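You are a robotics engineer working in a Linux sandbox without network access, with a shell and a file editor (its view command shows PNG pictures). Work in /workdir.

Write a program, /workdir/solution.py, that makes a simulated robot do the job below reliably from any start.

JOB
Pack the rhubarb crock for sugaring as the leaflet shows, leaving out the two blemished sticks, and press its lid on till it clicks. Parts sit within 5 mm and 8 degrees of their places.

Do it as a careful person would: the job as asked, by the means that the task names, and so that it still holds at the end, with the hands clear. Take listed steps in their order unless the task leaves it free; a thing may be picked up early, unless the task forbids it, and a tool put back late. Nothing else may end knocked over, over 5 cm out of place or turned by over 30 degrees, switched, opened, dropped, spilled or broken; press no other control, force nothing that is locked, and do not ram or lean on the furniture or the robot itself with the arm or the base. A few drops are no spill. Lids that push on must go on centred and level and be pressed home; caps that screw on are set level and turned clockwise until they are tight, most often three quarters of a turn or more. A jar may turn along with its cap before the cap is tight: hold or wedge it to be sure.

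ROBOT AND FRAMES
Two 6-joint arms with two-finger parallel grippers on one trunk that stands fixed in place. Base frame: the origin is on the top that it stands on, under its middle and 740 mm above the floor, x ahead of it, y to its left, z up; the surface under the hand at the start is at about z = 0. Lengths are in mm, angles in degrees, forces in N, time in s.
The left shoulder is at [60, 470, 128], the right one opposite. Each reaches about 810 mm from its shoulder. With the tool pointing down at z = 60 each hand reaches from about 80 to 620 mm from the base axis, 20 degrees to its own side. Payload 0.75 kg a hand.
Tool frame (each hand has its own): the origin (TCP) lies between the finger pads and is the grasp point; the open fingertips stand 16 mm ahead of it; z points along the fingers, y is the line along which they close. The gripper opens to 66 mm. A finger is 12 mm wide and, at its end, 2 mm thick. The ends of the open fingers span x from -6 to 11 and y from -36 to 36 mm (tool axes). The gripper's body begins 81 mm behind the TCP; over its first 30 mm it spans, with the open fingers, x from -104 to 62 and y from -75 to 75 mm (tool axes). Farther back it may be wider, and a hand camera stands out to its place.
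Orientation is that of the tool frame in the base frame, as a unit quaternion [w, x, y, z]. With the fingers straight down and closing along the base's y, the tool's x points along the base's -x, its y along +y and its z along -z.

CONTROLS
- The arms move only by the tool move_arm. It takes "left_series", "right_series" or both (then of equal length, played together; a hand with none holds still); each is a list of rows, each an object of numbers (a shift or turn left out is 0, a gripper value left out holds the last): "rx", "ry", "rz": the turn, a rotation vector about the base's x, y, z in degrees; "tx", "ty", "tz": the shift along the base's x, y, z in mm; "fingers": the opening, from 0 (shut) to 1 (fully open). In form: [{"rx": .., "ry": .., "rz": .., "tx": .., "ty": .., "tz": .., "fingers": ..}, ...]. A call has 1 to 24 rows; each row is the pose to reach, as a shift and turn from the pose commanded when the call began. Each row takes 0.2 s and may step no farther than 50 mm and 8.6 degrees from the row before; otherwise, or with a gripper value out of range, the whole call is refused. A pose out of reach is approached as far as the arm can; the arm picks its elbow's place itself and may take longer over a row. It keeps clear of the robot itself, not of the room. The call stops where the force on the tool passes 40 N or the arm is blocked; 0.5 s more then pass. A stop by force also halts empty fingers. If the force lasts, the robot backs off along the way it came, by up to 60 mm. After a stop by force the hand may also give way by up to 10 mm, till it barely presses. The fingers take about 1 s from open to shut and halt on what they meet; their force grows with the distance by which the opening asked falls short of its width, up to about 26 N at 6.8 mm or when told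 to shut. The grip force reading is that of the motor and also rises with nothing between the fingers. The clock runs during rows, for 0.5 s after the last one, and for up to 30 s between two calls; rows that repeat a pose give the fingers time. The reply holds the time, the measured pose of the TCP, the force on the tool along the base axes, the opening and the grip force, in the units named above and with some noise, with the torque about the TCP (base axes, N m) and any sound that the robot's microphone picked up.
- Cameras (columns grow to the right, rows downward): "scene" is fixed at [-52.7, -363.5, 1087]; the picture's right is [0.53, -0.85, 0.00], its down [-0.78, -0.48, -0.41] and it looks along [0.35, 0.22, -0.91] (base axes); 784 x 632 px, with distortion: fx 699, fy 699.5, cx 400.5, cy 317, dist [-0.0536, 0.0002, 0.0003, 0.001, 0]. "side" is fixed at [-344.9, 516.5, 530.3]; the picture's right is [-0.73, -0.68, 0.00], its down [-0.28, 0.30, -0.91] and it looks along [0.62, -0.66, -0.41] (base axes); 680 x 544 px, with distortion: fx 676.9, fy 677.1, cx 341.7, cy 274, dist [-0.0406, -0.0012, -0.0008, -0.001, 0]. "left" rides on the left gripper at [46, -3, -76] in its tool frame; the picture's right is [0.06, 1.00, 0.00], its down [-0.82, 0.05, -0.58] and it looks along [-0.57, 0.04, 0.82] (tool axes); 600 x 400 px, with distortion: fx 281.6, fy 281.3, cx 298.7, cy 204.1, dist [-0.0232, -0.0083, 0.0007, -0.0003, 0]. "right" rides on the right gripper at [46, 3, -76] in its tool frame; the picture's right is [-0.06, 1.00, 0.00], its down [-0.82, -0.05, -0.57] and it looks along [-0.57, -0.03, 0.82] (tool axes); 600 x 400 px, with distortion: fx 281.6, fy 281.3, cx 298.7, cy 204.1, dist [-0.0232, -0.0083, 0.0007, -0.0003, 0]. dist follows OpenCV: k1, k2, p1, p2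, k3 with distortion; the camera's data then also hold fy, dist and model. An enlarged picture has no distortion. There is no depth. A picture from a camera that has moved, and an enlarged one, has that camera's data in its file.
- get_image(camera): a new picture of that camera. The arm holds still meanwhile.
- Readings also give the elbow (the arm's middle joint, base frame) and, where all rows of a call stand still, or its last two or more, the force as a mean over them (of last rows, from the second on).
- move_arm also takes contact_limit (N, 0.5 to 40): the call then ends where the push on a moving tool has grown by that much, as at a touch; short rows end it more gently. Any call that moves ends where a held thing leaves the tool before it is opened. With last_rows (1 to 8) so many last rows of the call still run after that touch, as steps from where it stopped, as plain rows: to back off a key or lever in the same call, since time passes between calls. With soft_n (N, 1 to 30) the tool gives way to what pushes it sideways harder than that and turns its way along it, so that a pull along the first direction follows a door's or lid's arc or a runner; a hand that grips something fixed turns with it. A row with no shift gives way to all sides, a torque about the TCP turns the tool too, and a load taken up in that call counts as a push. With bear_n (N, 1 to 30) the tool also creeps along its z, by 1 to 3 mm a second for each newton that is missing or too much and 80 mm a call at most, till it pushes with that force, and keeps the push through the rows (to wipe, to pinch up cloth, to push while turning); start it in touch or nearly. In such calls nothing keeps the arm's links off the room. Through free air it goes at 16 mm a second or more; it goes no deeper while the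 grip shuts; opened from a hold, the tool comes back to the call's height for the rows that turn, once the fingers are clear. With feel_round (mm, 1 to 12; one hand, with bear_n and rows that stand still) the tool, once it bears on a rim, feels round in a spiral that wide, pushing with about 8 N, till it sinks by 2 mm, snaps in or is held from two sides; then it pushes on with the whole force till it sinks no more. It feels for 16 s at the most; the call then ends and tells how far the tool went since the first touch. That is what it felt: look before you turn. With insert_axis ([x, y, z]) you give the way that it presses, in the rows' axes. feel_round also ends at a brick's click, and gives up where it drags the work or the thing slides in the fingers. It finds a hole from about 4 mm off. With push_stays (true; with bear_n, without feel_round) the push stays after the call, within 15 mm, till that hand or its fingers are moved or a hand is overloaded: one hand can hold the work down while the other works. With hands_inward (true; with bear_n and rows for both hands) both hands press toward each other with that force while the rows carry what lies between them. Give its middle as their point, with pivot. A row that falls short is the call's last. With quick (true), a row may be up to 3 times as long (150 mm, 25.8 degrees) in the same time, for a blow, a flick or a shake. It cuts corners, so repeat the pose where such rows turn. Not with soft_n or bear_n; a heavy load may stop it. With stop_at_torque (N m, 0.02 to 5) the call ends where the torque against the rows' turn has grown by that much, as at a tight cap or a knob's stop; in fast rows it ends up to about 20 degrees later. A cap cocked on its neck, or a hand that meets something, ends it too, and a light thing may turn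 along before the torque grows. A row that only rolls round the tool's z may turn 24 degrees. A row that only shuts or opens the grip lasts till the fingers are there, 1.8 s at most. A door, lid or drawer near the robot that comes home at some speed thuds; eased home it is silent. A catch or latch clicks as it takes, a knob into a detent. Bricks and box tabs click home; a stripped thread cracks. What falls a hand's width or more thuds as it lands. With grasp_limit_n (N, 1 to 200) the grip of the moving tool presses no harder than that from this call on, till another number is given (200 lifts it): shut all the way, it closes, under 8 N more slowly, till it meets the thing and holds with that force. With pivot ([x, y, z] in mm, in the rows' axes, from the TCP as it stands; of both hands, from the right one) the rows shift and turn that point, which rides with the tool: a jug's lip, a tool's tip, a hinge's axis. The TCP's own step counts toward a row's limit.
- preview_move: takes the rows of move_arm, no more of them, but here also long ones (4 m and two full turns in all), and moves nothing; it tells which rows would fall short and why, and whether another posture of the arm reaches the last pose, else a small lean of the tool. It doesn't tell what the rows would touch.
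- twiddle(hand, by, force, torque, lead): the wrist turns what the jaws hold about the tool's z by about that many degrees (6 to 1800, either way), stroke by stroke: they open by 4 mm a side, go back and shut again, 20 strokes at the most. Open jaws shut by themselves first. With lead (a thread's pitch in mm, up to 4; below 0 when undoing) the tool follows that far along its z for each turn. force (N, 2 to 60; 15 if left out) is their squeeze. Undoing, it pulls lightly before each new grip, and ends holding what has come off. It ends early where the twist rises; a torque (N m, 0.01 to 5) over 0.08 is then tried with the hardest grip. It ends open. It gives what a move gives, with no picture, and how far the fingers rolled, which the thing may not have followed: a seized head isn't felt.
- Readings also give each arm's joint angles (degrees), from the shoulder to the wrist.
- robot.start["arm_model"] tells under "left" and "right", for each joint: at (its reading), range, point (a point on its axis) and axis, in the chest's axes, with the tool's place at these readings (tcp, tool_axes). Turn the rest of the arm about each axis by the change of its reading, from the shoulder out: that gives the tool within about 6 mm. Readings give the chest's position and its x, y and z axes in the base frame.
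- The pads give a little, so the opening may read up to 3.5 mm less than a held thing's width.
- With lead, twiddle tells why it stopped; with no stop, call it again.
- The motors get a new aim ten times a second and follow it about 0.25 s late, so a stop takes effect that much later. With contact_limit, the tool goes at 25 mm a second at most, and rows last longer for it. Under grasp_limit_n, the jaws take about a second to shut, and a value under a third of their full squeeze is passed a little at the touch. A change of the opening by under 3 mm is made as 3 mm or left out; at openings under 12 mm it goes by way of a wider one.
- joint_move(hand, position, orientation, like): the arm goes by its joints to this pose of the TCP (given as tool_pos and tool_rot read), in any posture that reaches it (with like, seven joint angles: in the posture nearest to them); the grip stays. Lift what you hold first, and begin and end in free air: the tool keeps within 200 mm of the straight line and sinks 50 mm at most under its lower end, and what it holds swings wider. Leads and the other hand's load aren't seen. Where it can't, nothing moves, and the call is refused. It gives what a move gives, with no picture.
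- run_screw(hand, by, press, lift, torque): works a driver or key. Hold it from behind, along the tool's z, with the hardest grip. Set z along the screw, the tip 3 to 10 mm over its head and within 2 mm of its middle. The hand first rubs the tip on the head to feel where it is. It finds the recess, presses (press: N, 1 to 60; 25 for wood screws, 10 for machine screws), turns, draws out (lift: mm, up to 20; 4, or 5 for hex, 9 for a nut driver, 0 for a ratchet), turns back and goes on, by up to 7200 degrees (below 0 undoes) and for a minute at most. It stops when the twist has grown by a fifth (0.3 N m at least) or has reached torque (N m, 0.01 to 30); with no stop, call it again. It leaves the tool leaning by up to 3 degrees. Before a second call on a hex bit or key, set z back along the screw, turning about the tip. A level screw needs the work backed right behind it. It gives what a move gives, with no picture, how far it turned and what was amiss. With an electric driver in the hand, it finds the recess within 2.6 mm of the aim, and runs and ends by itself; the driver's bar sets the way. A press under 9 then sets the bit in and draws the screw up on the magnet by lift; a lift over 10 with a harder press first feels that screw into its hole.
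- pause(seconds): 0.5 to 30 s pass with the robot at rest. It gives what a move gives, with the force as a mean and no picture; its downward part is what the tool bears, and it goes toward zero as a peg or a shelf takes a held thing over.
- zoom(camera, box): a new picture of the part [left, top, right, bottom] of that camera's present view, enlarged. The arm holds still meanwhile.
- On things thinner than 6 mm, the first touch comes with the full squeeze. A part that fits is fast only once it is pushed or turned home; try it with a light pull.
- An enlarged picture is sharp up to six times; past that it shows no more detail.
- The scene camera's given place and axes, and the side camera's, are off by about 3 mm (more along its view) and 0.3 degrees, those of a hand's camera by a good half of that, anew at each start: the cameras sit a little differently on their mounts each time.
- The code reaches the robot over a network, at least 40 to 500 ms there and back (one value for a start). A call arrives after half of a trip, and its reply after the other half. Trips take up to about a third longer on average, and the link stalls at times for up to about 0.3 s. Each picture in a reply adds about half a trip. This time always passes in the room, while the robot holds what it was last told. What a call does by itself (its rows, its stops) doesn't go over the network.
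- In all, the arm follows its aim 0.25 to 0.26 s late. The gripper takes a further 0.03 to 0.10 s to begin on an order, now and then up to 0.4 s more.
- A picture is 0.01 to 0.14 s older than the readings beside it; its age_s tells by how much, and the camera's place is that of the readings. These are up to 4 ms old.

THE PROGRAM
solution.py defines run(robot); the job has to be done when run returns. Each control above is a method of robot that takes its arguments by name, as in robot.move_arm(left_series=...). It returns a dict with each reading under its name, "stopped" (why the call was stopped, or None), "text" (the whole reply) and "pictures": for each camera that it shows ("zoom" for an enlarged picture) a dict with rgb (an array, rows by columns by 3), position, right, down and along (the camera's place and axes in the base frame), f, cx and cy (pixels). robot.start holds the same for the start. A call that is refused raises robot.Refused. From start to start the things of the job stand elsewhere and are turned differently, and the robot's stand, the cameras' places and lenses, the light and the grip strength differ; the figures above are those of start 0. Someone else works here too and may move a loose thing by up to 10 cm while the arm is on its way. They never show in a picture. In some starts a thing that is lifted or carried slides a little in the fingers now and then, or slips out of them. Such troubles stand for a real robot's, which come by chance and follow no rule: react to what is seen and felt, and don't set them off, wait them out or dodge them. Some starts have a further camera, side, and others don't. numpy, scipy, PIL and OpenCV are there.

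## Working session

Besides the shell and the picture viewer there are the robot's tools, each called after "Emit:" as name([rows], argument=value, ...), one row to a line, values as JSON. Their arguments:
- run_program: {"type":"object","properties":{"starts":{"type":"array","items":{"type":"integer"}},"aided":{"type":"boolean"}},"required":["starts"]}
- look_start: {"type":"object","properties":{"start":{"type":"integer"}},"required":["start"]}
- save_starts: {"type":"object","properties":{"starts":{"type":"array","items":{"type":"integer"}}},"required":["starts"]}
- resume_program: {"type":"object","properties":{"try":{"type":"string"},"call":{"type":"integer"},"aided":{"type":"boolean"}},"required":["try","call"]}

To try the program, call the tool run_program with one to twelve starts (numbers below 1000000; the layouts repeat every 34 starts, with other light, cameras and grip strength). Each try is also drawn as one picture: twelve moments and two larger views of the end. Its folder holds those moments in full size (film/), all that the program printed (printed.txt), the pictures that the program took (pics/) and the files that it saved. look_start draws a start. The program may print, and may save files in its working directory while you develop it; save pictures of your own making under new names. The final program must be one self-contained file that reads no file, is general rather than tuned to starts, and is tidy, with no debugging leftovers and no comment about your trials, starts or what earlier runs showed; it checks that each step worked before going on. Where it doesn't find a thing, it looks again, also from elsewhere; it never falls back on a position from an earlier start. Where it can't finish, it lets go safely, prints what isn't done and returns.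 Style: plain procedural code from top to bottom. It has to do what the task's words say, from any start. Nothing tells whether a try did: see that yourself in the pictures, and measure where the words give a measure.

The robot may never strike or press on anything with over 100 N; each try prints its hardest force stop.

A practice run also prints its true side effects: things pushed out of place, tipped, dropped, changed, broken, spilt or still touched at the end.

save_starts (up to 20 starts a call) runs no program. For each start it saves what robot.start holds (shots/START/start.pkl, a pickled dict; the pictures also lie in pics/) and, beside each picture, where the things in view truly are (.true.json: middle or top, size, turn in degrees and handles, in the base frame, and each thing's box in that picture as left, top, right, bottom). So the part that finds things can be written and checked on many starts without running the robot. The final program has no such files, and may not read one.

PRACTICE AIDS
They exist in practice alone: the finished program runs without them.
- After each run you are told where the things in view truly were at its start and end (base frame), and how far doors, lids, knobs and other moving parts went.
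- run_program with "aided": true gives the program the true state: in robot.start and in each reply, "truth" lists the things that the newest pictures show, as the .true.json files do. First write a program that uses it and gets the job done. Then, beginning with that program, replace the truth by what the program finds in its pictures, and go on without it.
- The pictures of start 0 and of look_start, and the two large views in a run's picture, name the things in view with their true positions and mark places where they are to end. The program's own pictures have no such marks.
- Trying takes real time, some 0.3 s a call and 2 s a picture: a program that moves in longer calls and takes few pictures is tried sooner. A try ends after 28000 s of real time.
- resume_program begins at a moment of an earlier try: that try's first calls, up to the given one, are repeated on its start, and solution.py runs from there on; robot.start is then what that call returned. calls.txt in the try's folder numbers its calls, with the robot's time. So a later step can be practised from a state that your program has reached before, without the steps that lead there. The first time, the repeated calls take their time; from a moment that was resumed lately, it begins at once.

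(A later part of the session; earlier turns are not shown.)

```bash
cd /workdir && cat mk.sh && wc -l src/* tmp/dev.py && cat src/10_head.py src/20_geom.py src/30_arm.py
```

```text
#!/bin/sh
cd /workdir; cat src/*.py "$@" > solution.py; python3 -m py_compile solution.py
   55 src/10_head.py
   78 src/20_geom.py
   87 src/30_arm.py
  103 src/40_motion.py
  308 src/50_pics.py
  103 src/55_body.py
  169 src/60_plan.py
  195 src/70_find.py
  381 src/80_steps.py
   55 src/90_run.py
   60 tmp/dev.py
 1594 total
"""Packs the rhubarb crock: drain grid, two crossed layers of four sound sticks, weight, lid.

Lengths are in mm and angles in degrees. Poses are 4 x 4 matrices in the base frame. The
pose of a part lies at the middle of its underside, that of a stick at its very middle.
The arms' readings are off by several mm and degrees, so each arm's errors are first fitted
to pictures from its hand camera.
"""
from functools import lru_cache
from itertools import chain, product
from types import SimpleNamespace

import cv2
import numpy as np
from scipy.optimize import least_squares
from scipy.spatial.transform import Rotation
from scipy.stats import siegelslopes

# Parts.
CROCK_WIDTH, CROCK_HEIGHT, CROCK_FLOOR = 113.0, 56.0, 5.0
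GRID_WIDTH, GRID_THICK, GRID_PITCH, STEM_TOP, STEM_RADIUS = 99.0, 6.0, 13.0, 70.0, 5.0
STICK_LENGTH, STICK_WIDTH, STICK_HEIGHT = 97.0, 21.0, 18.0
WEIGHT_WIDTH, WEIGHT_THICK, HUB_TOP, HUB_RADIUS = 94.0, 4.0, 21.0, 14.0
LID_WIDTH, LID_SKIRT, KNOB_TOP, KNOB_RADIUS = 121.0, 12.0, 58.0, 15.0
BOARD_LENGTH, BOARD_WIDTH, BOARD_THICK = 290.0, 250.0, 8.0
STEM_SHOULDER, KNOB_FOOT = 66.0, 46.5

# Things as prisms: length, width, corner radius and height.
STEM = (2 * STEM_RADIUS, 2 * STEM_RADIUS, STEM_RADIUS, CROCK_FLOOR + STEM_TOP)
PRISMS = {'crock': [(CROCK_WIDTH, CROCK_WIDTH, 9, CROCK_HEIGHT), STEM],
          'grid': [(GRID_WIDTH, GRID_WIDTH, 9, GRID_THICK), STEM],
          'weight': [(WEIGHT_WIDTH, WEIGHT_WIDTH, 1, WEIGHT_THICK), (2 * HUB_RADIUS, 2 * HUB_RADIUS, HUB_RADIUS, HUB_TOP)],
          'lid': [(LID_WIDTH, LID_WIDTH, 1, LID_SKIRT), (112, 112, 10, KNOB_FOOT),
                  (2 * KNOB_RADIUS, 2 * KNOB_RADIUS, KNOB_RADIUS, KNOB_TOP)],
          'board': [(BOARD_LENGTH, BOARD_WIDTH, 12, BOARD_THICK)],
          'stick': [(STICK_LENGTH, STICK_WIDTH, 1, STICK_HEIGHT / 2)],
          'blemished': [(STICK_LENGTH, STICK_WIDTH, 1, STICK_HEIGHT / 2)],
          'leaflet': [(20, 430, 1, 310)]}
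FIXTURES = {'mast foot': [(100, 100, 50, 92)], 'mast': [(44, 44, 22, 700)],
            'arm foot': [(205, 205, 90, 30), (130, 130, 65, 190)]}
PRISMS.update(FIXTURES)

# Robot.
FULL_OPENING, TIP = 66.0, 16.0
DOWN = np.diag([-1.0, 1.0, -1.0, 1.0])
JOINT_LOW = np.array([-170.0, -98.0, 14.0, -100.0, 8.0, -167.0])
JOINT_HIGH = np.array([170.0, 66.0, 168.0, 100.0, 121.0, 167.0])

# What is known of the robot and the bench; run() fills it in.
W = SimpleNamespace()


class Trouble(Exception):
    """A step that did not work."""


# ---------------------------------------------------------------- geometry

def frame(rot=None, pos=(0, 0, 0)):
    pose = np.eye(4)
    if rot is not None:
        pose[:3, :3] = rot
    pose[:3, 3] = pos
    return pose


def shift(x=0.0, y=0.0, z=0.0):
    return frame(None, (x, y, z))


def turn(x=0.0, y=0.0, z=0.0):
    """The turn by a rotation vector."""
    return frame(cv2.Rodrigues(np.radians(np.array([x, y, z], float)))[0])


def upright(x, y, z, yaw):
    return shift(x, y, z) @ turn(z=yaw)


def inverse(pose):
    return frame(pose[:3, :3].T, -pose[:3, :3].T @ pose[:3, 3])


def carry(pose, points):
    return np.asarray(points, float) @ pose[:3, :3].T + pose[:3, 3]


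def nudged(pose, step):
    """The pose, shifted by step[:3] and turned on the spot by step[3:], in base axes."""
    return frame(turn(*step[3:])[:3, :3] @ pose[:3, :3], pose[:3, 3] + step[:3])


def gap(start, end):
    """The step that nudges start to end."""
    rot = Rotation.from_matrix(end[:3, :3] @ start[:3, :3].T).as_rotvec(degrees=True)
    return np.r_[end[:3, 3] - start[:3, 3], rot]


def yaw_of(pose):
    return np.degrees(np.arctan2(pose[1, 0], pose[0, 0]))


def tilt_of(pose):
    return np.degrees(np.arccos(min(1.0, abs(pose[2, 2]))))


def wrap(angle, period=360.0):
    return (angle + period / 2) % period - period / 2


def aligned(pose, like, period=90.0):
    """Of a symmetrical part's like poses, the one that is turned most like the other pose."""
    return pose @ turn(z=period * round((yaw_of(like) - yaw_of(pose)) / period))


def apart(a, b):
    """The level distance between two poses."""
    return np.linalg.norm(a[:2, 3] - b[:2, 3])


def outline(length, width, radius, z, steps=5):
    """The corners of a level, rounded rectangle, anticlockwise."""
    points = []
    for k, (sx, sy) in enumerate(((1, 1), (-1, 1), (-1, -1), (1, -1))):
        for a in np.radians(90 * k + np.linspace(0, 90, steps)):
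            points.append((sx * (length / 2 - radius) + radius * np.cos(a),
                           sy * (width / 2 - radius) + radius * np.sin(a), z))
    return np.array(points)


def slab(length, width, radius, low, high):
    return np.vstack([outline(length, width, radius, low), outline(length, width, radius, high)])


# ---------------------------------------------------------------- arm model

# How far the true arm may differ from its model: six joint zeros, the sag of three joints
# (degrees per N m), the shoulder's place and tilt, two link lengths, the hand's place on
# the wrist, and the camera's place and turn on the hand.
ERROR_SPREAD = np.r_[1.0, 1.0, 1.0, 2.0, 2.0, 4.0, 0.1, 0.15, 0.4, 4.0, 4.0, 3.0, 0.3, 0.3,
                     1.5, 1.5, 1.5, 1.5, 2.5, 1.2, 1.2, 1.2, 0.15, 0.15, 0.15]
NO_ERROR = np.zeros(len(ERROR_SPREAD))


def new_arm(name):
    start = W.robot.start
    model = start['arm_model'][name]
    shoulder, elbow, wrist = (np.array(model['point'][k]) for k in (1, 3, 5))
    side = np.sign(model['axis'][0][2])
    upper = elbow - shoulder
    outward = np.radians(side * model['at'][0])
    lean = np.degrees(np.arctan2(upper[:2] @ (np.cos(outward), np.sin(outward)), upper[2]))
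    arm = SimpleNamespace(
        name=name, shoulder=shoulder + start['chest position'], bend=lean - model['at'][1],
        upper=np.linalg.norm(upper), fore=np.linalg.norm(wrist - elbow),
        hand=np.linalg.norm(np.array(model['tcp']) - wrist),
        error=NO_ERROR.copy(), lag=np.zeros(6), sightings=[], load=None)
    arm.mount = inverse(read_pose(arm)) @ camera_pose(start['pictures'][name])
    return arm


def read_pose(arm):
    w, x, y, z = W.reply[arm.name + '_tool_rot']
    return frame(Rotation.from_quat([x, y, z, w]).as_matrix(), W.reply[arm.name + '_tool_pos'])


def tool_at(arm, joints, error=NO_ERROR):
    """Forward kinematics, with the arm's errors if they are given."""
    levers = np.sin(np.radians([joints[1] + arm.bend, joints[1] + joints[2],
                                joints[1] + joints[2] + joints[4]]))
    q = joints + error[:6]
    q[[1, 2, 4]] += error[6:9] * (np.array([[5.4, 3.2, 0.7], [0, 3.2, 0.7], [0, 0, 0.7]]) @ levers)
    return (shift(*(arm.shoulder + error[9:12])) @ turn(*error[12:14]) @ turn(z=q[0])
            @ turn(y=q[1] + arm.bend) @ shift(z=arm.upper + error[14])
            @ turn(y=q[2] - arm.bend) @ shift(z=arm.fore + error[15])
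            @ turn(z=q[3]) @ turn(y=q[4]) @ turn(z=q[5])
            @ shift(error[16], error[17], arm.hand + error[18]))


def joints_for(arm, pose):
    """Inverse kinematics, elbow up; out of reach the elbow comes out straight."""
    x, y, z = pose[:3, 3] - arm.hand * pose[:3, 2] - arm.shoulder
    out = np.hypot(x, y)
    cosine = (out ** 2 + z ** 2 - arm.upper ** 2 - arm.fore ** 2) / (2 * arm.upper * arm.fore)
    fold = np.arccos(np.clip(cosine, -1, 1))
    rise = np.arctan2(out, z) - np.arctan2(arm.fore * np.sin(fold), arm.upper + arm.fore * np.cos(fold))
    waist, rise, fold = np.degrees([np.arctan2(y, x), rise, fold])
    r = (turn(z=waist) @ turn(y=rise + fold)).T @ pose
    wrist = np.degrees([np.arctan2(r[1, 2], r[0, 2]), np.arccos(np.clip(r[2, 2], -1, 1)),
                        np.arctan2(r[2, 1], -r[2, 0])])
    return np.r_[waist, rise - arm.bend, fold + arm.bend, wrist]


def true_of(arm, reading):
    return tool_at(arm, joints_for(arm, reading), arm.error)


def tool_pose(arm):
    return true_of(arm, read_pose(arm))


def reading_for(arm, pose):
    """What the arm reads when its tool truly is at the pose."""
    reading = pose
    for _ in range(3):
        joints = joints_for(arm, reading)
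        reading = pose @ inverse(tool_at(arm, joints, arm.error)) @ tool_at(arm, joints)
    return reading


def joint_room(arm, pose):
    """Degrees left to the nearest joint limit; below zero the pose is out of reach."""
    joints = joints_for(arm, pose) - arm.error[:6]
    low = JOINT_LOW + [0, 0, arm.bend, 0, 0, 0]
    return min((joints - low).min(), (JOINT_HIGH - joints).min())


def camera_mount(arm, error):
    return nudged(arm.mount, error[19:25])
```

```bash
cd /workdir && cat src/40_motion.py src/50_pics.py
```

```text
# ---------------------------------------------------------------- motion

# Friction lets each joint lag its aim by up to this many degrees.
JOINT_PLAY = np.array([0.15, 0.8, 0.38, 0.15, 0.18, 0.12])
ROW_KEYS = ('tx', 'ty', 'tz', 'rx', 'ry', 'rz')


def lean_of(pose):
    """The level rotation vector that takes a tool pointing down to the pose's direction."""
    axis = np.cross([0, 0, -1], pose[:3, 2])
    size = np.linalg.norm(axis)
    return axis * np.degrees(np.arctan2(size, -pose[2, 2])) / max(size, 1e-9)


def polar(arm, pose):
    """Bearing, radius and height round the shoulder, the lean, and the roll from the bearing."""
    x, y = pose[:2, 3] - arm.shoulder[:2]
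    bearing, lean = np.degrees(np.arctan2(y, x)), lean_of(pose)
    roll = wrap(yaw_of(turn(*-lean) @ pose @ DOWN) - bearing)
    return np.r_[bearing, np.hypot(x, y), pose[2, 3], lean[:2], roll]


def from_polar(arm, p):
    place = arm.shoulder[:2] + p[1] * np.array([np.cos(np.radians(p[0])), np.sin(np.radians(p[0]))])
    return shift(*place, p[2]) @ turn(p[3], p[4]) @ turn(z=p[0] + p[5]) @ DOWN


def line(start, end, stride=20.0):
    """Poses along a straight line."""
    step = gap(start, end)
    count = int(max(1, np.ceil(np.linalg.norm(step[:3]) / stride), np.ceil(np.linalg.norm(step[3:]) / 5)))
    return [nudged(start, step * (k + 1) / count) for k in range(count)]


def arc(arm, start, end):
    """Poses round the shoulder, easing in and out; the wrist never rolls through its stop."""
    a, b = polar(arm, start), polar(arm, end)
    shift_mm = np.linalg.norm([np.radians(b[0] - a[0]) * max(a[1], b[1]), b[1] - a[1], b[2] - a[2]])
    turn_deg = np.linalg.norm([b[3] - a[3], b[4] - a[4], b[0] + b[5] - a[0] - a[5]])
    count = int(max(2, np.ceil(shift_mm / 36) + 2, np.ceil(turn_deg / 7.2) + 2))
    speed = np.minimum(np.minimum(np.arange(count), np.arange(count)[::-1]) + 1, 3)
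    return [from_polar(arm, a + (b - a) * s) for s in np.cumsum(speed) / speed.sum()]


def send(arm, rows, **options):
    W.reply = W.robot.move_arm(**{arm.name + '_series': rows}, **options)
    return W.reply['stopped']


def follow(arm, poses, opening=None, **options):
    """Moves the tool through true poses, taking up the joints' play. Returns why it stopped."""
    for first in range(0, len(poses), 24):
        start = read_pose(arm)
        joints = joints_for(arm, start)
        ahead, rows = np.zeros(6), []
        for pose in poses[first:first + 24]:
            before, joints = joints, joints_for(arm, reading_for(arm, pose))
            way = np.sign(joints - before)
            wanted = way * np.maximum(0.75 * JOINT_PLAY - way * arm.lag, 0)
            ahead = np.where(np.abs(joints - before) > 0.04, wanted, ahead)
            row = dict(zip(ROW_KEYS, map(float, gap(start, tool_at(arm, joints + ahead)))))
            if opening is not None:
                row['fingers'] = opening / FULL_OPENING
            rows.append(row)
        stopped = send(arm, rows, **options)
        missed = joints + ahead - joints_for(arm, read_pose(arm))
        arm.lag = np.zeros(6) if stopped else np.clip(arm.lag + missed, -JOINT_PLAY, JOINT_PLAY)
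        if stopped:
            return stopped
    return None


def settle(arm, goal, within=0.7, tries=8):
    """Corrects the tool's pose until it is at the goal, each time with as few joints as will do."""
    weights = 1 / (within * np.array([1, 1, 2, 1.2, 1.2, 1.8]))
    for attempt in range(tries + 1):
        joints, here = joints_for(arm, read_pose(arm)), tool_pose(arm)
        miss = gap(here, goal) * weights
        if np.linalg.norm(miss) < 1:
            return True
        slopes = np.array([gap(here, tool_at(arm, joints + step, arm.error)) * weights for step in np.eye(6)]).T
        steps = [np.linalg.lstsq(slopes * used, miss, rcond=1e-3)[0] for used in product((0, 1), repeat=6)]
        step = min(steps, key=lambda step: ((slopes @ step - miss) ** 2).sum() + JOINT_PLAY @ (np.abs(step) > 1e-6))
        if attempt == tries or follow(arm, line(here, tool_at(arm, joints + step, arm.error))):
            return False


def slide(arm, goal, stride=20.0, opening=None, **options):
    return follow(arm, line(tool_pose(arm), goal, stride), opening, **options)


def width(arm):
    return W.reply[arm.name + '_width']


def set_fingers(arm, opening, **options):
    """Works the fingers, with the joints' aim taken back so that the arm does not creep."""
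    here = read_pose(arm)
    back = gap(here, tool_at(arm, joints_for(arm, here) - arm.lag))
    arm.lag = np.zeros(6)
    send(arm, [dict(zip(ROW_KEYS, map(float, back)), fingers=opening / FULL_OPENING)], **options)


# ---------------------------------------------------------------- pictures

def camera_pose(picture):
    axes = np.c_[picture['right'], picture['down'], picture['along']]
    return frame(Rotation.from_matrix(axes).as_matrix(), picture['position'])


def cast_of(picture):
    """A camera's colour cast, judged by the bench top: the bluest thing that it sees."""
    logs = np.log(cv2.blur(np.ascontiguousarray(picture['rgb']), (7, 7)).reshape(-1, 3) + 5.0)
    logs = logs[logs[:, 1] > 4.3]
    top = logs[logs[:, 2] - logs[:, 0] > np.percentile(logs[:, 2] - logs[:, 0], 85)]
    return np.median(top - top[:, 1:2], 0) - (-0.12, 0, 0.08)


def view_of(picture, name, arm=None):
    """An undistorted picture with its camera's true pose and its colour measures."""
    lens = np.array([[picture['f'], 0, picture['cx']],
                     [0, picture.get('fy', picture['f']), picture['cy']], [0, 0, 1]])
    rgb = np.ascontiguousarray(picture['rgb'])
    if picture.get('dist') is not None:
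        rgb = cv2.undistort(rgb, lens, np.array(picture['dist'], float))
    view = SimpleNamespace(rgb=rgb.astype(np.float32), lens=lens, pose=camera_pose(picture), arm=arm,
                           clear=np.ones(rgb.shape[:2], np.uint8))
    soft = np.log(cv2.GaussianBlur(view.rgb, (0, 0), 0.8) + 5) - W.casts[name].astype(np.float32)
    view.red, view.blue, view.light = soft[..., 0] - soft[..., 1], soft[..., 2] - soft[..., 1], soft[..., 1]
    if not arm:
        view.pose = W.scene_error @ view.pose
    else:
        view.joints = joints_for(arm, view.pose @ inverse(arm.mount))
        place_camera(view)
        for side in (-1, 1):
            hide(view, carry(view.tool, finger_corners(side, width(arm) - 2)))
    return view


def place_camera(view):
    view.tool = tool_at(view.arm, view.joints, view.arm.error)
    view.pose = view.tool @ camera_mount(view.arm, view.arm.error)


def project(view, points, camera=None):
    seen = carry(inverse(view.pose if camera is None else camera), points) @ view.lens.T
    return seen[..., :2] / np.maximum(seen[..., 2:], 1.0)


def hide(view, points):
    """Marks the part of the picture that a convex thing covers."""
    cv2.fillConvexPoly(view.clear, cv2.convexHull(np.clip(project(view, points), -2e4, 2e4).astype(np.int32)), 0)


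def look(arm=None, points=None):
    """A picture from an arm's camera, enlarged on the points if they are given, or of the scene."""
    name = arm.name if arm else 'scene'
    if points is None:
        return view_of(W.robot.get_image(camera=name)['pictures'][name], name, arm)
    first = W.robot.start['pictures'][name]
    seen = carry(inverse(tool_pose(arm) @ camera_mount(arm, arm.error)), points)
    pixels = seen[:, :2] / np.maximum(seen[:, 2:], 1.0) * first['f'] + (first['cx'], first['cy'])
    size = np.array(first['rgb'].shape[1::-1])
    low, high = np.clip(pixels.min(0), 0, size), np.clip(pixels.max(0), 0, size)
    span = size * np.clip(((high - low) / size).max(), 1 / 6, 0.98)
    corner = np.clip((low + high - span) / 2, 0, size - span)
    box = [int(v) for v in np.r_[corner, corner + span]]
    return view_of(W.robot.zoom(camera=name, box=box)['pictures']['zoom'], name, arm)


def sample(image, pixels):
    pixels = np.asarray(pixels, np.float32)
    return cv2.remap(image, pixels[..., 0], pixels[..., 1], cv2.INTER_LINEAR)


def greyish(view):
    """The pixels that may show the bench top, bare or through glass."""
    return ((np.abs(view.red + 0.1) < 0.14) & (np.abs(view.blue - 0.05) < 0.16) & (view.red - view.blue < 0.05)
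            & (view.light > 3.8) & (view.rgb.min(2) < 215)).astype(np.uint8)


def colour(view, kind):
    """The pixels that have the colour of a kind of part."""
    red, blue = view.red, view.blue
    if kind == 'stick':
        mask = red - 0.25 * blue > 0.42
    elif kind == 'weight':
        mask = (red - blue > 0.25) & (red > 0.0) & (red < 0.45)
    elif kind in ('grid', 'stem'):
        mask = (red - blue > -0.02) & (red < 0.3) & (blue > -0.35) & (view.light > 4.3) | (view.rgb.min(2) > 215)
    elif kind == 'crock':
        size = 2 * int(25 * view.lens[0, 0] / view.pose[2, 3]) + 1
        grey = cv2.erode(greyish(view), np.ones((5, 5), np.uint8)) > 0
        bench = cv2.dilate(np.where(grey, cv2.blur(blue, (5, 5)), -1), np.ones((size, size), np.uint8))
        mask = grey & (bench - blue > 0.045)
    else:
        mask = (blue < -0.35) & (red < -0.08)
    return cv2.GaussianBlur(mask.astype(np.float32), (0, 0), 0.7)


# ---------------------------------------------------------------- fitting shapes to pictures

HALF_SECTION = np.array([(9.8, -9), (10.5, -3), (10.5, 0.6), (8.4, 3.3), (8.2, 6.1), (7, 7), (5.2, 6.7), (2.8, 8.1)])
STICK_SECTION = np.vstack([HALF_SECTION, (0, 9), HALF_SECTION[::-1] * (-1, 1), (-5, -9), (0, -8.3), (5, -9)])
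HOLES = np.array([(i * GRID_PITCH, j * GRID_PITCH, GRID_THICK)
                  for i in range(-3, 4) for j in range(-3, 4) if i or j])
LEVEL = np.array([50.0, 50.0, 0, 0, 0, 30.0])


def plate_edges(kind, eye):
    """Points on a plate's silhouette as seen from the eye, and the edges' directions there.
    Of the crock these are its rim; of the lid the sides that its dome does not hide, and its knob."""
    length, breadth, radius, height = PRISMS[kind][0]
    edges = [round_edges(KNOB_RADIUS, KNOB_FOOT, KNOB_TOP - 0.5, eye)] if kind == 'lid' else []
    for k in range(4):
        side = turn(z=90 * k)
        out, half = ((length, breadth) if k % 2 == 0 else (breadth, length))
        z = 0.0 if eye @ side[:3, 0] > out / 2 and kind != 'crock' else height
        along = np.linspace(-1, 1, 24) * (half / 2 - radius - 3)
        if kind != 'lid' or eye @ side[:3, 0] > 0:
            edges.append((carry(side, np.c_[np.full(24, out / 2), along, np.full(24, z)]), np.tile(side[:3, 1], (24, 1))))
    return map(np.vstack, zip(*edges))


def round_edges(radius, low, high, eye):
    """The same for an upright cylinder."""
    angles = np.radians(np.arange(0, 360, 10))
    out = np.c_[np.cos(angles), np.sin(angles)]
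    return np.c_[radius * out, np.where(out @ eye[:2] > radius, low, high)], np.c_[-out[:, 1], out[:, 0], 0 * angles]


def stem_edges(eye):
    """The same for the tip of the grid's stem."""
    points, ways = round_edges(STEM_RADIUS, 0, STEM_SHOULDER, eye)
    back = eye[:2] / np.linalg.norm(eye[:2])
    flanks = [(-side * STEM_RADIUS * back[1], side * STEM_RADIUS * back[0], STEM_SHOULDER - down)
              for side in (1, -1) for down in range(1, 9)]
    far = points[:, 2] > 0
    return np.vstack([points[far], flanks]), np.vstack([ways[far], np.repeat([(0, 0, 1), (0, 0, -1)], 8, 0)])


def stick_edges(eye):
    """The same for a stick, which lies along its x axis."""
    sight = STICK_SECTION - eye[1:]
    bearing = np.arctan2(sight @ (eye[2], -eye[1]), sight @ -eye[1:])
    first, last, count = bearing.argmin(), bearing.argmax(), len(STICK_SECTION)
    along = np.linspace(-1, 1, 20) * (STICK_LENGTH / 2 - 3)
    points = [(x, *STICK_SECTION[k]) for k in (first, last) for x in along]
    ways = [(way, 0, 0) for way in (1, -1) for _ in along]
    for end in (-1, 1):
        hidden = eye[0] * end < STICK_LENGTH / 2
        start, stop = (last, first) if hidden else (first, last)
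        for k in range(start, start + (stop - start) % count):
            a, b = STICK_SECTION[k % count], STICK_SECTION[(k + 1) % count]
            if abs(bearing[k % count] - bearing[(k + 1) % count]) * np.linalg.norm(eye[1:]) > 0.7:
                points += [(end * STICK_LENGTH / 2, *(a + s * (b - a))) for s in (0.3, 0.7)]
                ways += [(0, *((a - b) / np.linalg.norm(a - b) * end * (1 if hidden else -1)))] * 2
    return np.array(points), np.array(ways)


def edge_normals(view, pose, points, ways):
    """The points' pixels, the outward normals there, and the pixels to a millimetre."""
    world = carry(pose, points)
    pixels = project(view, world)
    along = project(view, carry(pose, points + ways)) - pixels
    along /= np.linalg.norm(along, axis=1, keepdims=True) + 1e-9
    depth = (world - view.pose[:3, 3]) @ view.pose[:3, 2]
    return pixels, np.c_[-along[:, 1], along[:, 0]], view.lens[0, 0] / np.maximum(depth, 1.0)


def mask_border(mask, rays):
    """On each ray, the step out of the mask that is nearest to the ray's middle."""
    inside = sample(mask, rays)
    leaves = (inside[:, :-1] >= 0.5) & (inside[:, 1:] < 0.5)
    return np.where(leaves, np.abs(np.arange(60) - 29.5), np.inf).argmin(1) + 0.5, leaves.any(1)


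def colour_border(view, rays):
    """On each ray, the place where the colour is halfway between those of its ends."""
    colours = sample(view.rgb, rays)
    outer = colours[:, -10:].mean(1, keepdims=True)
    step = colours[:, :10].mean(1, keepdims=True) - outer
    size = (step ** 2).sum(2)
    return np.clip(((colours - outer) * step).sum(2) / (size + 1e-6), 0, 1).sum(1) - 0.5, size[:, 0] > 12 ** 2


def glass_border(view, rays, reach):
    """On each ray, the steepest step from greenish glass out to the bluer bench top."""
    way = (rays[:, -1:] - rays[:, :1]) / (2 * reach)
    bench, rise = np.where(greyish(view), view.blue, -1), 0
    for aside in (-1.5, -0.5, 0.5, 1.5):
        deep, inner, outer = (rays + out * way + aside * way[..., ::-1] * (1, -1) for out in (-2.8, -1.0, 1.0))
        beyond = sample(bench, outer)
        step = beyond - (sample(view.blue, deep) + sample(view.blue, inner)) / 2
        rise += step * ((beyond > beyond.max(1, keepdims=True) - 0.05) & (step < 0.3)) / 4
    rise *= np.abs(np.arange(61) - rise.argmax(1)[:, None]) < 45 / reach
    crest = np.maximum(rise - 0.6 * rise.max(1, keepdims=True), 0) + 1e-9
    return crest @ np.arange(61) / crest.sum(1), rise.max(1) > 0.035


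def trace_edges(view, kind, pose, reach, mask=None):
    """Finds a part's border within reach mm of its expected silhouette, by its mask if one is given."""
    eye = carry(inverse(pose), view.pose[:3, 3])
    points, ways = stick_edges(eye) if kind == 'stick' else stem_edges(eye) if kind == 'stem' else plate_edges(kind, eye)
    pixels, normals, scale = edge_normals(view, pose, points, ways)
    span = np.maximum(reach * scale, 3)
    rays = pixels[:, None] + (np.linspace(-1, 1, 61) * span[:, None])[..., None] * normals[:, None]
    at, found = (glass_border(view, rays, reach) if kind == 'crock' else
                 colour_border(view, rays) if mask is None else mask_border(mask, rays))
    met = pixels + ((at / 30 - 1) * span)[:, None] * normals
    clear = view.clear.astype(np.float32)
    found &= (sample(clear, met[:, None] + np.outer(scale, (-1.3, 1.3))[..., None] * normals[:, None]) > 0.99).all(1)
    return SimpleNamespace(view=view, points=points[found], pixels=met[found], normals=normals[found], scale=scale[found],
                           expected=max(sample(clear, pixels[None]).sum(), 0.4 * len(points)))


def find_holes(view, pose):
    """Matches the grid's holes to the dark dots in the picture."""
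    pixels, _, scale = edge_normals(view, pose, HOLES, np.tile([1.0, 0, 0], (len(HOLES), 1)))
    size = 2 * int(3.5 * scale.max()) + 3
    around = cv2.morphologyEx(view.light, cv2.MORPH_CLOSE, np.ones((size, size), np.uint8))
    _, _, boxes, middles = cv2.connectedComponentsWithStats((around - view.light > 0.3).astype(np.uint8))
    area = boxes[:, 4] / np.median(scale) ** 2
    middles = middles[(area > 3) & (area < 22) & (boxes[:, 4] > 0.55 * boxes[:, 2] * boxes[:, 3])]
    middles = np.vstack([middles, [-1e3, -1e3]])
    distance = np.linalg.norm(pixels[:, None] - middles, axis=2)
    found = (distance.min(1) < 4 * scale) & (sample(view.clear, pixels[None])[0] > 0)
    return SimpleNamespace(view=view, points=np.repeat(HOLES[found], 2, 0),
                           pixels=np.repeat(middles[distance.argmin(1)][found], 2, 0),
                           normals=np.tile(np.eye(2), (found.sum(), 1)),
                           scale=np.repeat(scale[found], 2), expected=2 * len(HOLES))


def misfit(sighting, pose, camera=None):
    """How far, in mm, each matched point lies from where the pose puts it."""
    pixels = project(sighting.view, carry(pose, sighting.points), camera)
    return ((pixels - sighting.pixels) * sighting.normals).sum(1) / sighting.scale


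def solve_pose(sightings, guess, freedom, noise):
    """The best pose near the guess; freedom is the spread of its six shifts and turns."""
    def moved(x):
        return guess @ nudged(np.eye(4), x * freedom)

    def residuals(x):
        return np.concatenate([misfit(s, moved(x)) / noise for s in sightings] + [x])

    return moved(least_squares(residuals, np.zeros(6), loss='soft_l1', max_nfev=30).x)


def agreement(sightings, pose, tolerance):
    """The share of the expected outline that is seen where the pose puts it."""
    return (sum((1 / (1 + (misfit(s, pose) / np.maximum(tolerance, 1 / s.scale)) ** 2)).sum() for s in sightings)
            / sum(s.expected for s in sightings))


def fit_part(views, kind, guess, freedom=LEVEL, reach=8.0):
    """Refines a part's pose from its outline. The answer holds the pose, the share of the
    outline that agrees with it, and the matched points."""
    masks = [colour(view, kind) for view in views]
    fit = SimpleNamespace(pose=guess, share=0.0, sightings=[])
    for gate in (reach, reach, reach / 2, 2.5):
        fit.sightings = [trace_edges(view, kind, fit.pose, gate, mask) for view, mask in zip(views, masks)]
        if min(len(s.points) for s in fit.sightings) < 12:
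            return fit
        fit.pose = solve_pose(fit.sightings, guess, freedom, max(gate / 8, 0.4))
    fit.share = agreement(fit.sightings, fit.pose, 1.0)
    for _ in range(2):
        fine = [find_holes(view, fit.pose) if kind == 'grid' else trace_edges(view, kind, fit.pose, 1.3) for view in views]
        if kind != 'crock' and min(len(s.points) for s in fine) >= 24:
            fit.sightings, fit.pose = fine, solve_pose(fine, guess, freedom, 0.25)
    return fit


def fit_stick(views, guess, freedom, reach, rolls):
    """The same for a stick, which may lie on any side. Its roll is told apart from its pose."""
    fits = [fit_part(views, 'stick', guess @ turn(x=roll), freedom, reach) for roll in rolls]
    fit = max(fits, key=lambda fit: fit.share and fit.share + agreement(fit.sightings, fit.pose, 0.3))
    up = fit.pose[:3, :3].T @ guess[:3, 2]
    fit.roll = np.degrees(np.arctan2(up[1], up[2]))
    fit.pose = fit.pose @ turn(x=-fit.roll)
    return fit


def calibrate(arm):
    """Fits the arm's errors, and the places of the parts that it saw, to all its sightings."""
    marks = list({id(s.mark): s.mark for s in arm.sightings}.values())
    count = len(ERROR_SPREAD)
    spread = np.concatenate([ERROR_SPREAD] + [mark.freedom for mark in marks])

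    def poses(x):
        steps = (x * spread)[count:].reshape(-1, 6)
        return {id(mark): nudged(mark.guess, step) for mark, step in zip(marks, steps)}

    def residuals(x):
        error, placed, out = x[:count] * ERROR_SPREAD, poses(x), [x]
        mount = camera_mount(arm, error)
        for s in arm.sightings:
            miss = misfit(s, placed[id(s.mark)], tool_at(arm, s.view.joints, error) @ mount)
            out.append(miss / np.sqrt(1 + np.abs(miss) / s.noise) / s.noise * np.sqrt(12 / len(miss)))
        return np.concatenate(out)

    start = np.r_[arm.error / ERROR_SPREAD, np.zeros(6 * len(marks))]
    x = least_squares(residuals, start, method='lm', max_nfev=12 * len(start)).x
    arm.error = x[:count] * ERROR_SPREAD
    for mark in marks:
        mark.pose = poses(x)[id(mark)]
    for s in arm.sightings:
        place_camera(s.view)
```

```bash
cd /workdir && cat src/55_body.py src/60_plan.py
```

```text
# ---------------------------------------------------------------- room for the hand

FINGER_X = 2.3
# Up a finger from its tip: height, half width, and the inner and outer face's setback.
FINGER_PROFILE = np.array([(0, 6, 0, 2), (30, 18, 2, 15), (45, 24, 3.5, 21), (60, 31, 4.5, 25), (76, 34, 5, 27)])
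# The rail, its bracket, the camera and the wrist as boxes in tool axes.
HAND_BOXES = [((-45, -78, -120), (45, 78, -80)), ((-110, -25, -140), (-40, 25, -80)),
              ((35, -15, -95), (64, 15, -65)), ((-45, -40, -230), (45, 40, -120))]
# The tool in a grip's frame, which lies between the fingertips with z up and the camera behind.
HAND = shift(FINGER_X, 0, TIP) @ DOWN


def finger_corners(side, opening):
    return np.array([(FINGER_X + end * half, side * (opening / 2 + back), TIP - height)
                     for height, half, *backs in FINGER_PROFILE for back in backs for end in (-1, 1)])


def box_points(low, high, spacing):
    axes = [np.linspace(a, b, int((b - a) / spacing) + 2) for a, b in zip(low, high)]
    points = np.stack(np.meshgrid(*axes), -1).reshape(-1, 3)
    return points[((points == low) | (points == high)).any(1)]


@lru_cache
def hand_points(opening):
    """Points all over the hand, in tool axes."""
    points = [box_points(low, high, 22) for low, high in HAND_BOXES]
    for height in np.r_[0:20:4, 20:77:8]:
        half, *backs = (np.interp(height, FINGER_PROFILE[:, 0], FINGER_PROFILE[:, k]) for k in (1, 2, 3))
        points += [[(FINGER_X + across * half, side * (opening / 2 + back), TIP - height)]
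                   for across in (-1, -0.5, 0, 0.5, 1) for back in backs for side in (-1, 1)]
    return np.vstack(points)


def part_points(kind):
    """Points all over a part's main body, in its own frame."""
    length, breadth, _, height = PRISMS[kind][0]
    return box_points((-length / 2, -breadth / 2, -height * (kind == 'stick')), (length / 2, breadth / 2, height), 12)


def distance_to(part, points):
    """Each point's distance from the part; below zero inside it."""
    def outside(excess):
        return np.linalg.norm(np.maximum(excess, 0), axis=1) + np.minimum(excess.max(1), 0)

    local = carry(inverse(part.pose), points)
    return np.min([outside(np.c_[outside(np.abs(local[:, :2]) - (length / 2 - radius, breadth / 2 - radius)) - radius,
                                 local[:, 2] - height])
                   for length, breadth, radius, height in PRISMS[part.kind]], 0)


def clearance(points, *ignored):
    """The least distance from the points to the known things, up to 60 mm."""
    least = 60.0
    for part in W.parts:
        reach = max(np.hypot(*prism[:2]) / 2 + prism[3] for prism in PRISMS[part.kind]) + 60
        near = points[np.linalg.norm(points - part.pose[:3, 3], axis=1) < reach]
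        if len(near) and not any(part is other for other in ignored):
            least = min(least, distance_to(part, near).min())
    return least


def room_at(arm, pose, opening=FULL_OPENING):
    """The clearance of the hand and its load; far below zero where the arm cannot get there."""
    if joint_room(arm, pose) < 0:
        return -100.0
    points = hand_points(round(opening))
    if arm.load:
        points = np.vstack([points, carry(arm.load.held, part_points(arm.load.kind))])
    points = carry(pose, points)
    return min(clearance(points, arm.load), points[:, 2].min())


def new_part(kind, pose):
    part = SimpleNamespace(kind=kind, pose=pose, held=None, home=pose, roll=0.0, misses=0)
    W.parts.append(part)
    return part


def parts_of(kind):
    return [part for part in W.parts if part.kind == kind]


def the(kind):
    return parts_of(kind)[0]


def forget(part):
    W.parts = [other for other in W.parts if other is not part]


def resting(x, y, yaw):
    """The pose of a stick that lies at that place on the table, the board or the board's edge."""
    flat, along = upright(x, y, 0, yaw), np.linspace(-0.5, 0.5, 49) * STICK_LENGTH
    floor = np.zeros(len(along))
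    for board in parts_of('board'):
        floor[distance_to(board, carry(flat, np.outer(along, (1, 0, 0)))) < 0] = BOARD_THICK
    slopes = np.linspace(-0.16, 0.16, 65)
    heights = (floor - slopes[:, None] * along).max(1)
    best = (heights + 0.1 * np.abs(slopes)).argmin()
    return shift(z=heights[best] + STICK_HEIGHT / 2) @ flat @ turn(y=-np.degrees(slopes[best]))


# ---------------------------------------------------------------- planning

TRAVEL_HEIGHT = 175.0
# A stick for the crock is held this far from its middle, where the hand fits between
# the stem and the wall, with the fingertips this far below its axis.
END_GRIP, GRIP_DEPTH = 31.7, 5.5
# To turn a stick over, the hand leans by this much as it takes it and as it lays it down.
TURN_PITCH = 30.0
# For each kind of part: the height of the fingertips on it, the width that they close on,
# and how far behind and above the grip the hand looks at it.
GRIPS = {'stick': (-GRIP_DEPTH, STICK_WIDTH, END_GRIP, 70), 'grid': (45, 2 * STEM_RADIUS, 35, 65),
         'weight': (7, 2 * HUB_RADIUS, 35, 85), 'lid': (46, 2 * KNOB_RADIUS, 50, 75)}


def drawn_in(arm, pose, radius=1e3):
    """The pose at travel height, as near to the shoulder as that needs."""
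    p = polar(arm, pose)
    p[1:3] = min(p[1], radius), max(p[2], TRAVEL_HEIGHT)
    while p[1] > 300 and joint_room(arm, from_polar(arm, p)) < 8:
        p[1] -= 10
    return from_polar(arm, p)


def travel(arm, goal, opening=None):
    """Goes through free air to the goal by the shortest of a few routes that is clear."""
    start, span = tool_pose(arm), max(width(arm), opening or 0)
    wanted = min(30, room_at(arm, start, span), room_at(arm, goal, span)) - 3
    raised, inner = ([drawn_in(arm, pose, radius) for pose in (start, goal)] for radius in (1e3, 300))
    best = None
    for stops in ([], raised[:1], raised[1:], raised, [raised[0], inner[0], raised[1]],
                  [raised[0], inner[1], raised[1]], [raised[0], *inner, raised[1]]):
        route = [pose for a, b in zip([start] + stops, stops + [goal]) for pose in arc(arm, a, b)]
        room = min(room_at(arm, pose, span) for pose in route)
        if best is None or room > best[0]:
            best = room, route
        if room >= wanted:
            break
    stopped = follow(arm, best[1], opening)
    if stopped or apart(tool_pose(arm), goal) > 15:
        raise Trouble(f'the {arm.name} arm was stopped on its way ({stopped})')


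def park(arm, bearing=20.0):
    """Swings the arm outward, clear of the work."""
    goal = from_polar(arm, [bearing * np.sign(arm.shoulder[1]), 260, 300, 0, 0, 0])
    if apart(tool_pose(arm), goal) > 20:
        travel(arm, goal, FULL_OPENING)


def make_way(arm):
    """Parks the other arm, unless it stands well aside."""
    other = W.left if arm is W.right else W.right
    if abs(tool_pose(other)[1, 3]) < 530:
        park(other)


def viewpoint(arm, target, heading, height):
    """A pose that shows the target from that far above, leaning as reach demands; or None."""
    outward = polar(arm, shift(*target) @ DOWN)[0]
    for lean in (0, 8, -8, 16, -16, 24, 32, 40):
        pose = (upright(*target, outward) @ turn(y=-lean) @ turn(z=heading - outward)
                @ shift(46 - 0.33 * height, 0, height - 76) @ DOWN)
        if joint_room(arm, pose) > 6 and room_at(arm, pose) > 20:
            return pose
    return None


def look_pose(part, grip):
    """Where the hand looks at a part before it goes down to the grip."""
    behind, above = GRIPS[part.kind][2:]
    return part.pose @ grip @ shift(-behind - grip[0, 3] * np.sign(grip[0, 0]), 0, above) @ HAND


def purpose_of(stick):
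    """What the right hand takes a stick for: the crock, or to turn it flat side down."""
    return 'crock' if abs(stick.roll) < 45 else 'turn'


def grip_choices(kind, purpose):
    """Grips in the part's frame with their openings, each with a price, the cheapest first."""
    height, size = GRIPS[kind][:2]
    if kind != 'stick':
        choices = [(abs(wrap(yaw - 45, 90)) / 10 + abs(pitch) / 2, yaw, 0, pitch, 0, size + 20)
                   for yaw in range(0, 360, 15) for pitch in (0, -8, 8, -16, 16)]
    elif purpose:
        choices = [((38 - opening) / 4, yaw, -END_GRIP, 0 if purpose == 'crock' else -TURN_PITCH, 0, opening)
                   for yaw in (0, 180) for opening in (38, 31)]
    else:
        choices = [(abs(along + 12) / 20 + abs(pitch) / 10 + abs(roll) / 4 + (38 - opening) / 4, yaw, along, pitch, roll, opening)
                   for yaw in (0, 180) for along in (-42, -32, -16, 0, 16, 32, 42) for opening in (38, 31, 27)
                   for pitch in (-32, -24, -16, -8, 0, 8, 16, 24, 32) for roll in (-21, -14, -7, 0, 7, 14, 21)]
    return [(price, turn(z=yaw) @ shift(along, 0, height + (abs(pitch) + abs(roll)) / 12 * (kind == 'stick'))
             @ turn(x=roll) @ turn(y=pitch), opening)
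            for price, yaw, along, pitch, roll, opening in sorted(choices)]


def best_grip(arm, part, purpose=None):
    """The grip with the best balance of room, reach and uprightness, or None."""
    best = None
    for price, grip, opening in grip_choices(part.kind, purpose):
        if best and price >= best.price:
            break
        pose, above = part.pose @ grip @ HAND, look_pose(part, grip)
        reach = min(joint_room(arm, pose), joint_room(arm, above))
        if reach < 3:
            continue
        points = carry(pose, hand_points(opening))
        room = min([clearance(points, part, *parts_of('board')), room_at(arm, above) - 8, points[:, 2].min() + 3]
                   + [distance_to(board, points).min() + 2.5 for board in parts_of('board')])
        price += 1.5 * max(0, 6 - room) + 0.15 * max(0, 20 - reach) + abs(polar(arm, pose)[5]) / 200
        if room > (3 if purpose == 'crock' else -2) and (not best or price < best.price):
            best = SimpleNamespace(arm=arm, pose=grip, opening=opening, price=price, room=room, purpose=purpose)
    return best


def on_level(points):
    """Whether the points lie all over the board or all beside it."""
    edge = distance_to(the('board'), points * (1, 1, 0) - (0, 0, 20))
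    return (edge < -3).all() or (edge > 6).all()


def spots(arm, stride):
    """Poses on the bench in the right arm's reach, the handiest first."""
    poses = [upright(x, y, 0, yaw) for x, y, yaw in product(range(110, 460, stride), range(-420, 130, stride), range(0, 360, 30))]
    return sorted(poses, key=lambda pose: apart(pose, shift(250, -20)) + abs(polar(arm, pose @ DOWN)[5]) / 3)


def free_spot(arm, stick):
    """A level place where the arm can lay its stick and the right hand can take it on."""
    others = [stick, the('board')]
    for margin, flat in product((16, 8), spots(arm, 15)):
        points = carry(flat, part_points('stick'))
        if not on_level(points) or clearance(points, *others) < margin:
            continue
        spot = SimpleNamespace(kind='stick', pose=resting(*flat[:2, 3], yaw_of(flat)))
        tool = spot.pose @ inverse(stick.held)
        if min(joint_room(arm, tool), joint_room(arm, shift(z=60) @ tool)) < 8:
            continue
        if clearance(carry(tool, hand_points(38)), *others) < margin / 2:
            continue
        grip = best_grip(W.right, spot, purpose_of(stick))
        if grip and grip.price < 48 / margin:
            return spot.pose
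    raise Trouble('there is no free place to lay a stick')




def plan_turn(arm, stick):
    """A free place to stand the held stick on its far end, and the hand's path over its top to
    a grip from the stick's round side. Returns the path and the stick's pose."""
    height = -GRIP_DEPTH + TURN_PITCH / 12
    grips = [shift(-END_GRIP, 0, height) @ turn(y=-TURN_PITCH) @ turn(z=yaw) for yaw in (180, 0)]
    for flat, grip in product(spots(arm, 30), grips):
        foot = carry(flat, outline(40, 40, 10, 0))
        if not on_level(foot) or clearance(foot, stick, the('board')) < 15:
            continue
        floor = BOARD_THICK * (distance_to(the('board'), foot)[0] < 0)
        standing = shift(z=floor + STICK_LENGTH / 2) @ flat @ turn(y=90)
        turned = standing @ turn(x=stick.roll)
        first, last = standing @ inverse(stick.held), turned @ grip @ HAND
        overs = [shift(*carry(standing, (-END_GRIP, 0, 0))) @ turn(z=yaw_of(tool @ turn(z=90)) - 90) @ HAND for tool in (first, last)]
        if min(joint_room(arm, shift(z=z) @ pose) for pose in [first, last] + overs for z in (0, 60)) < 10:
            continue
        path = [first] + line(first, overs[0]) + line(*overs) + line(overs[1], last)
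        points = np.vstack([carry(pose, hand_points(50)) for pose in path])
        if min(joint_room(arm, pose) for pose in path) > 10 and min(clearance(points, stick), points[:, 2].min()) > 12:
            return path, turned
    raise Trouble('there is no free place to turn a stick over')
```

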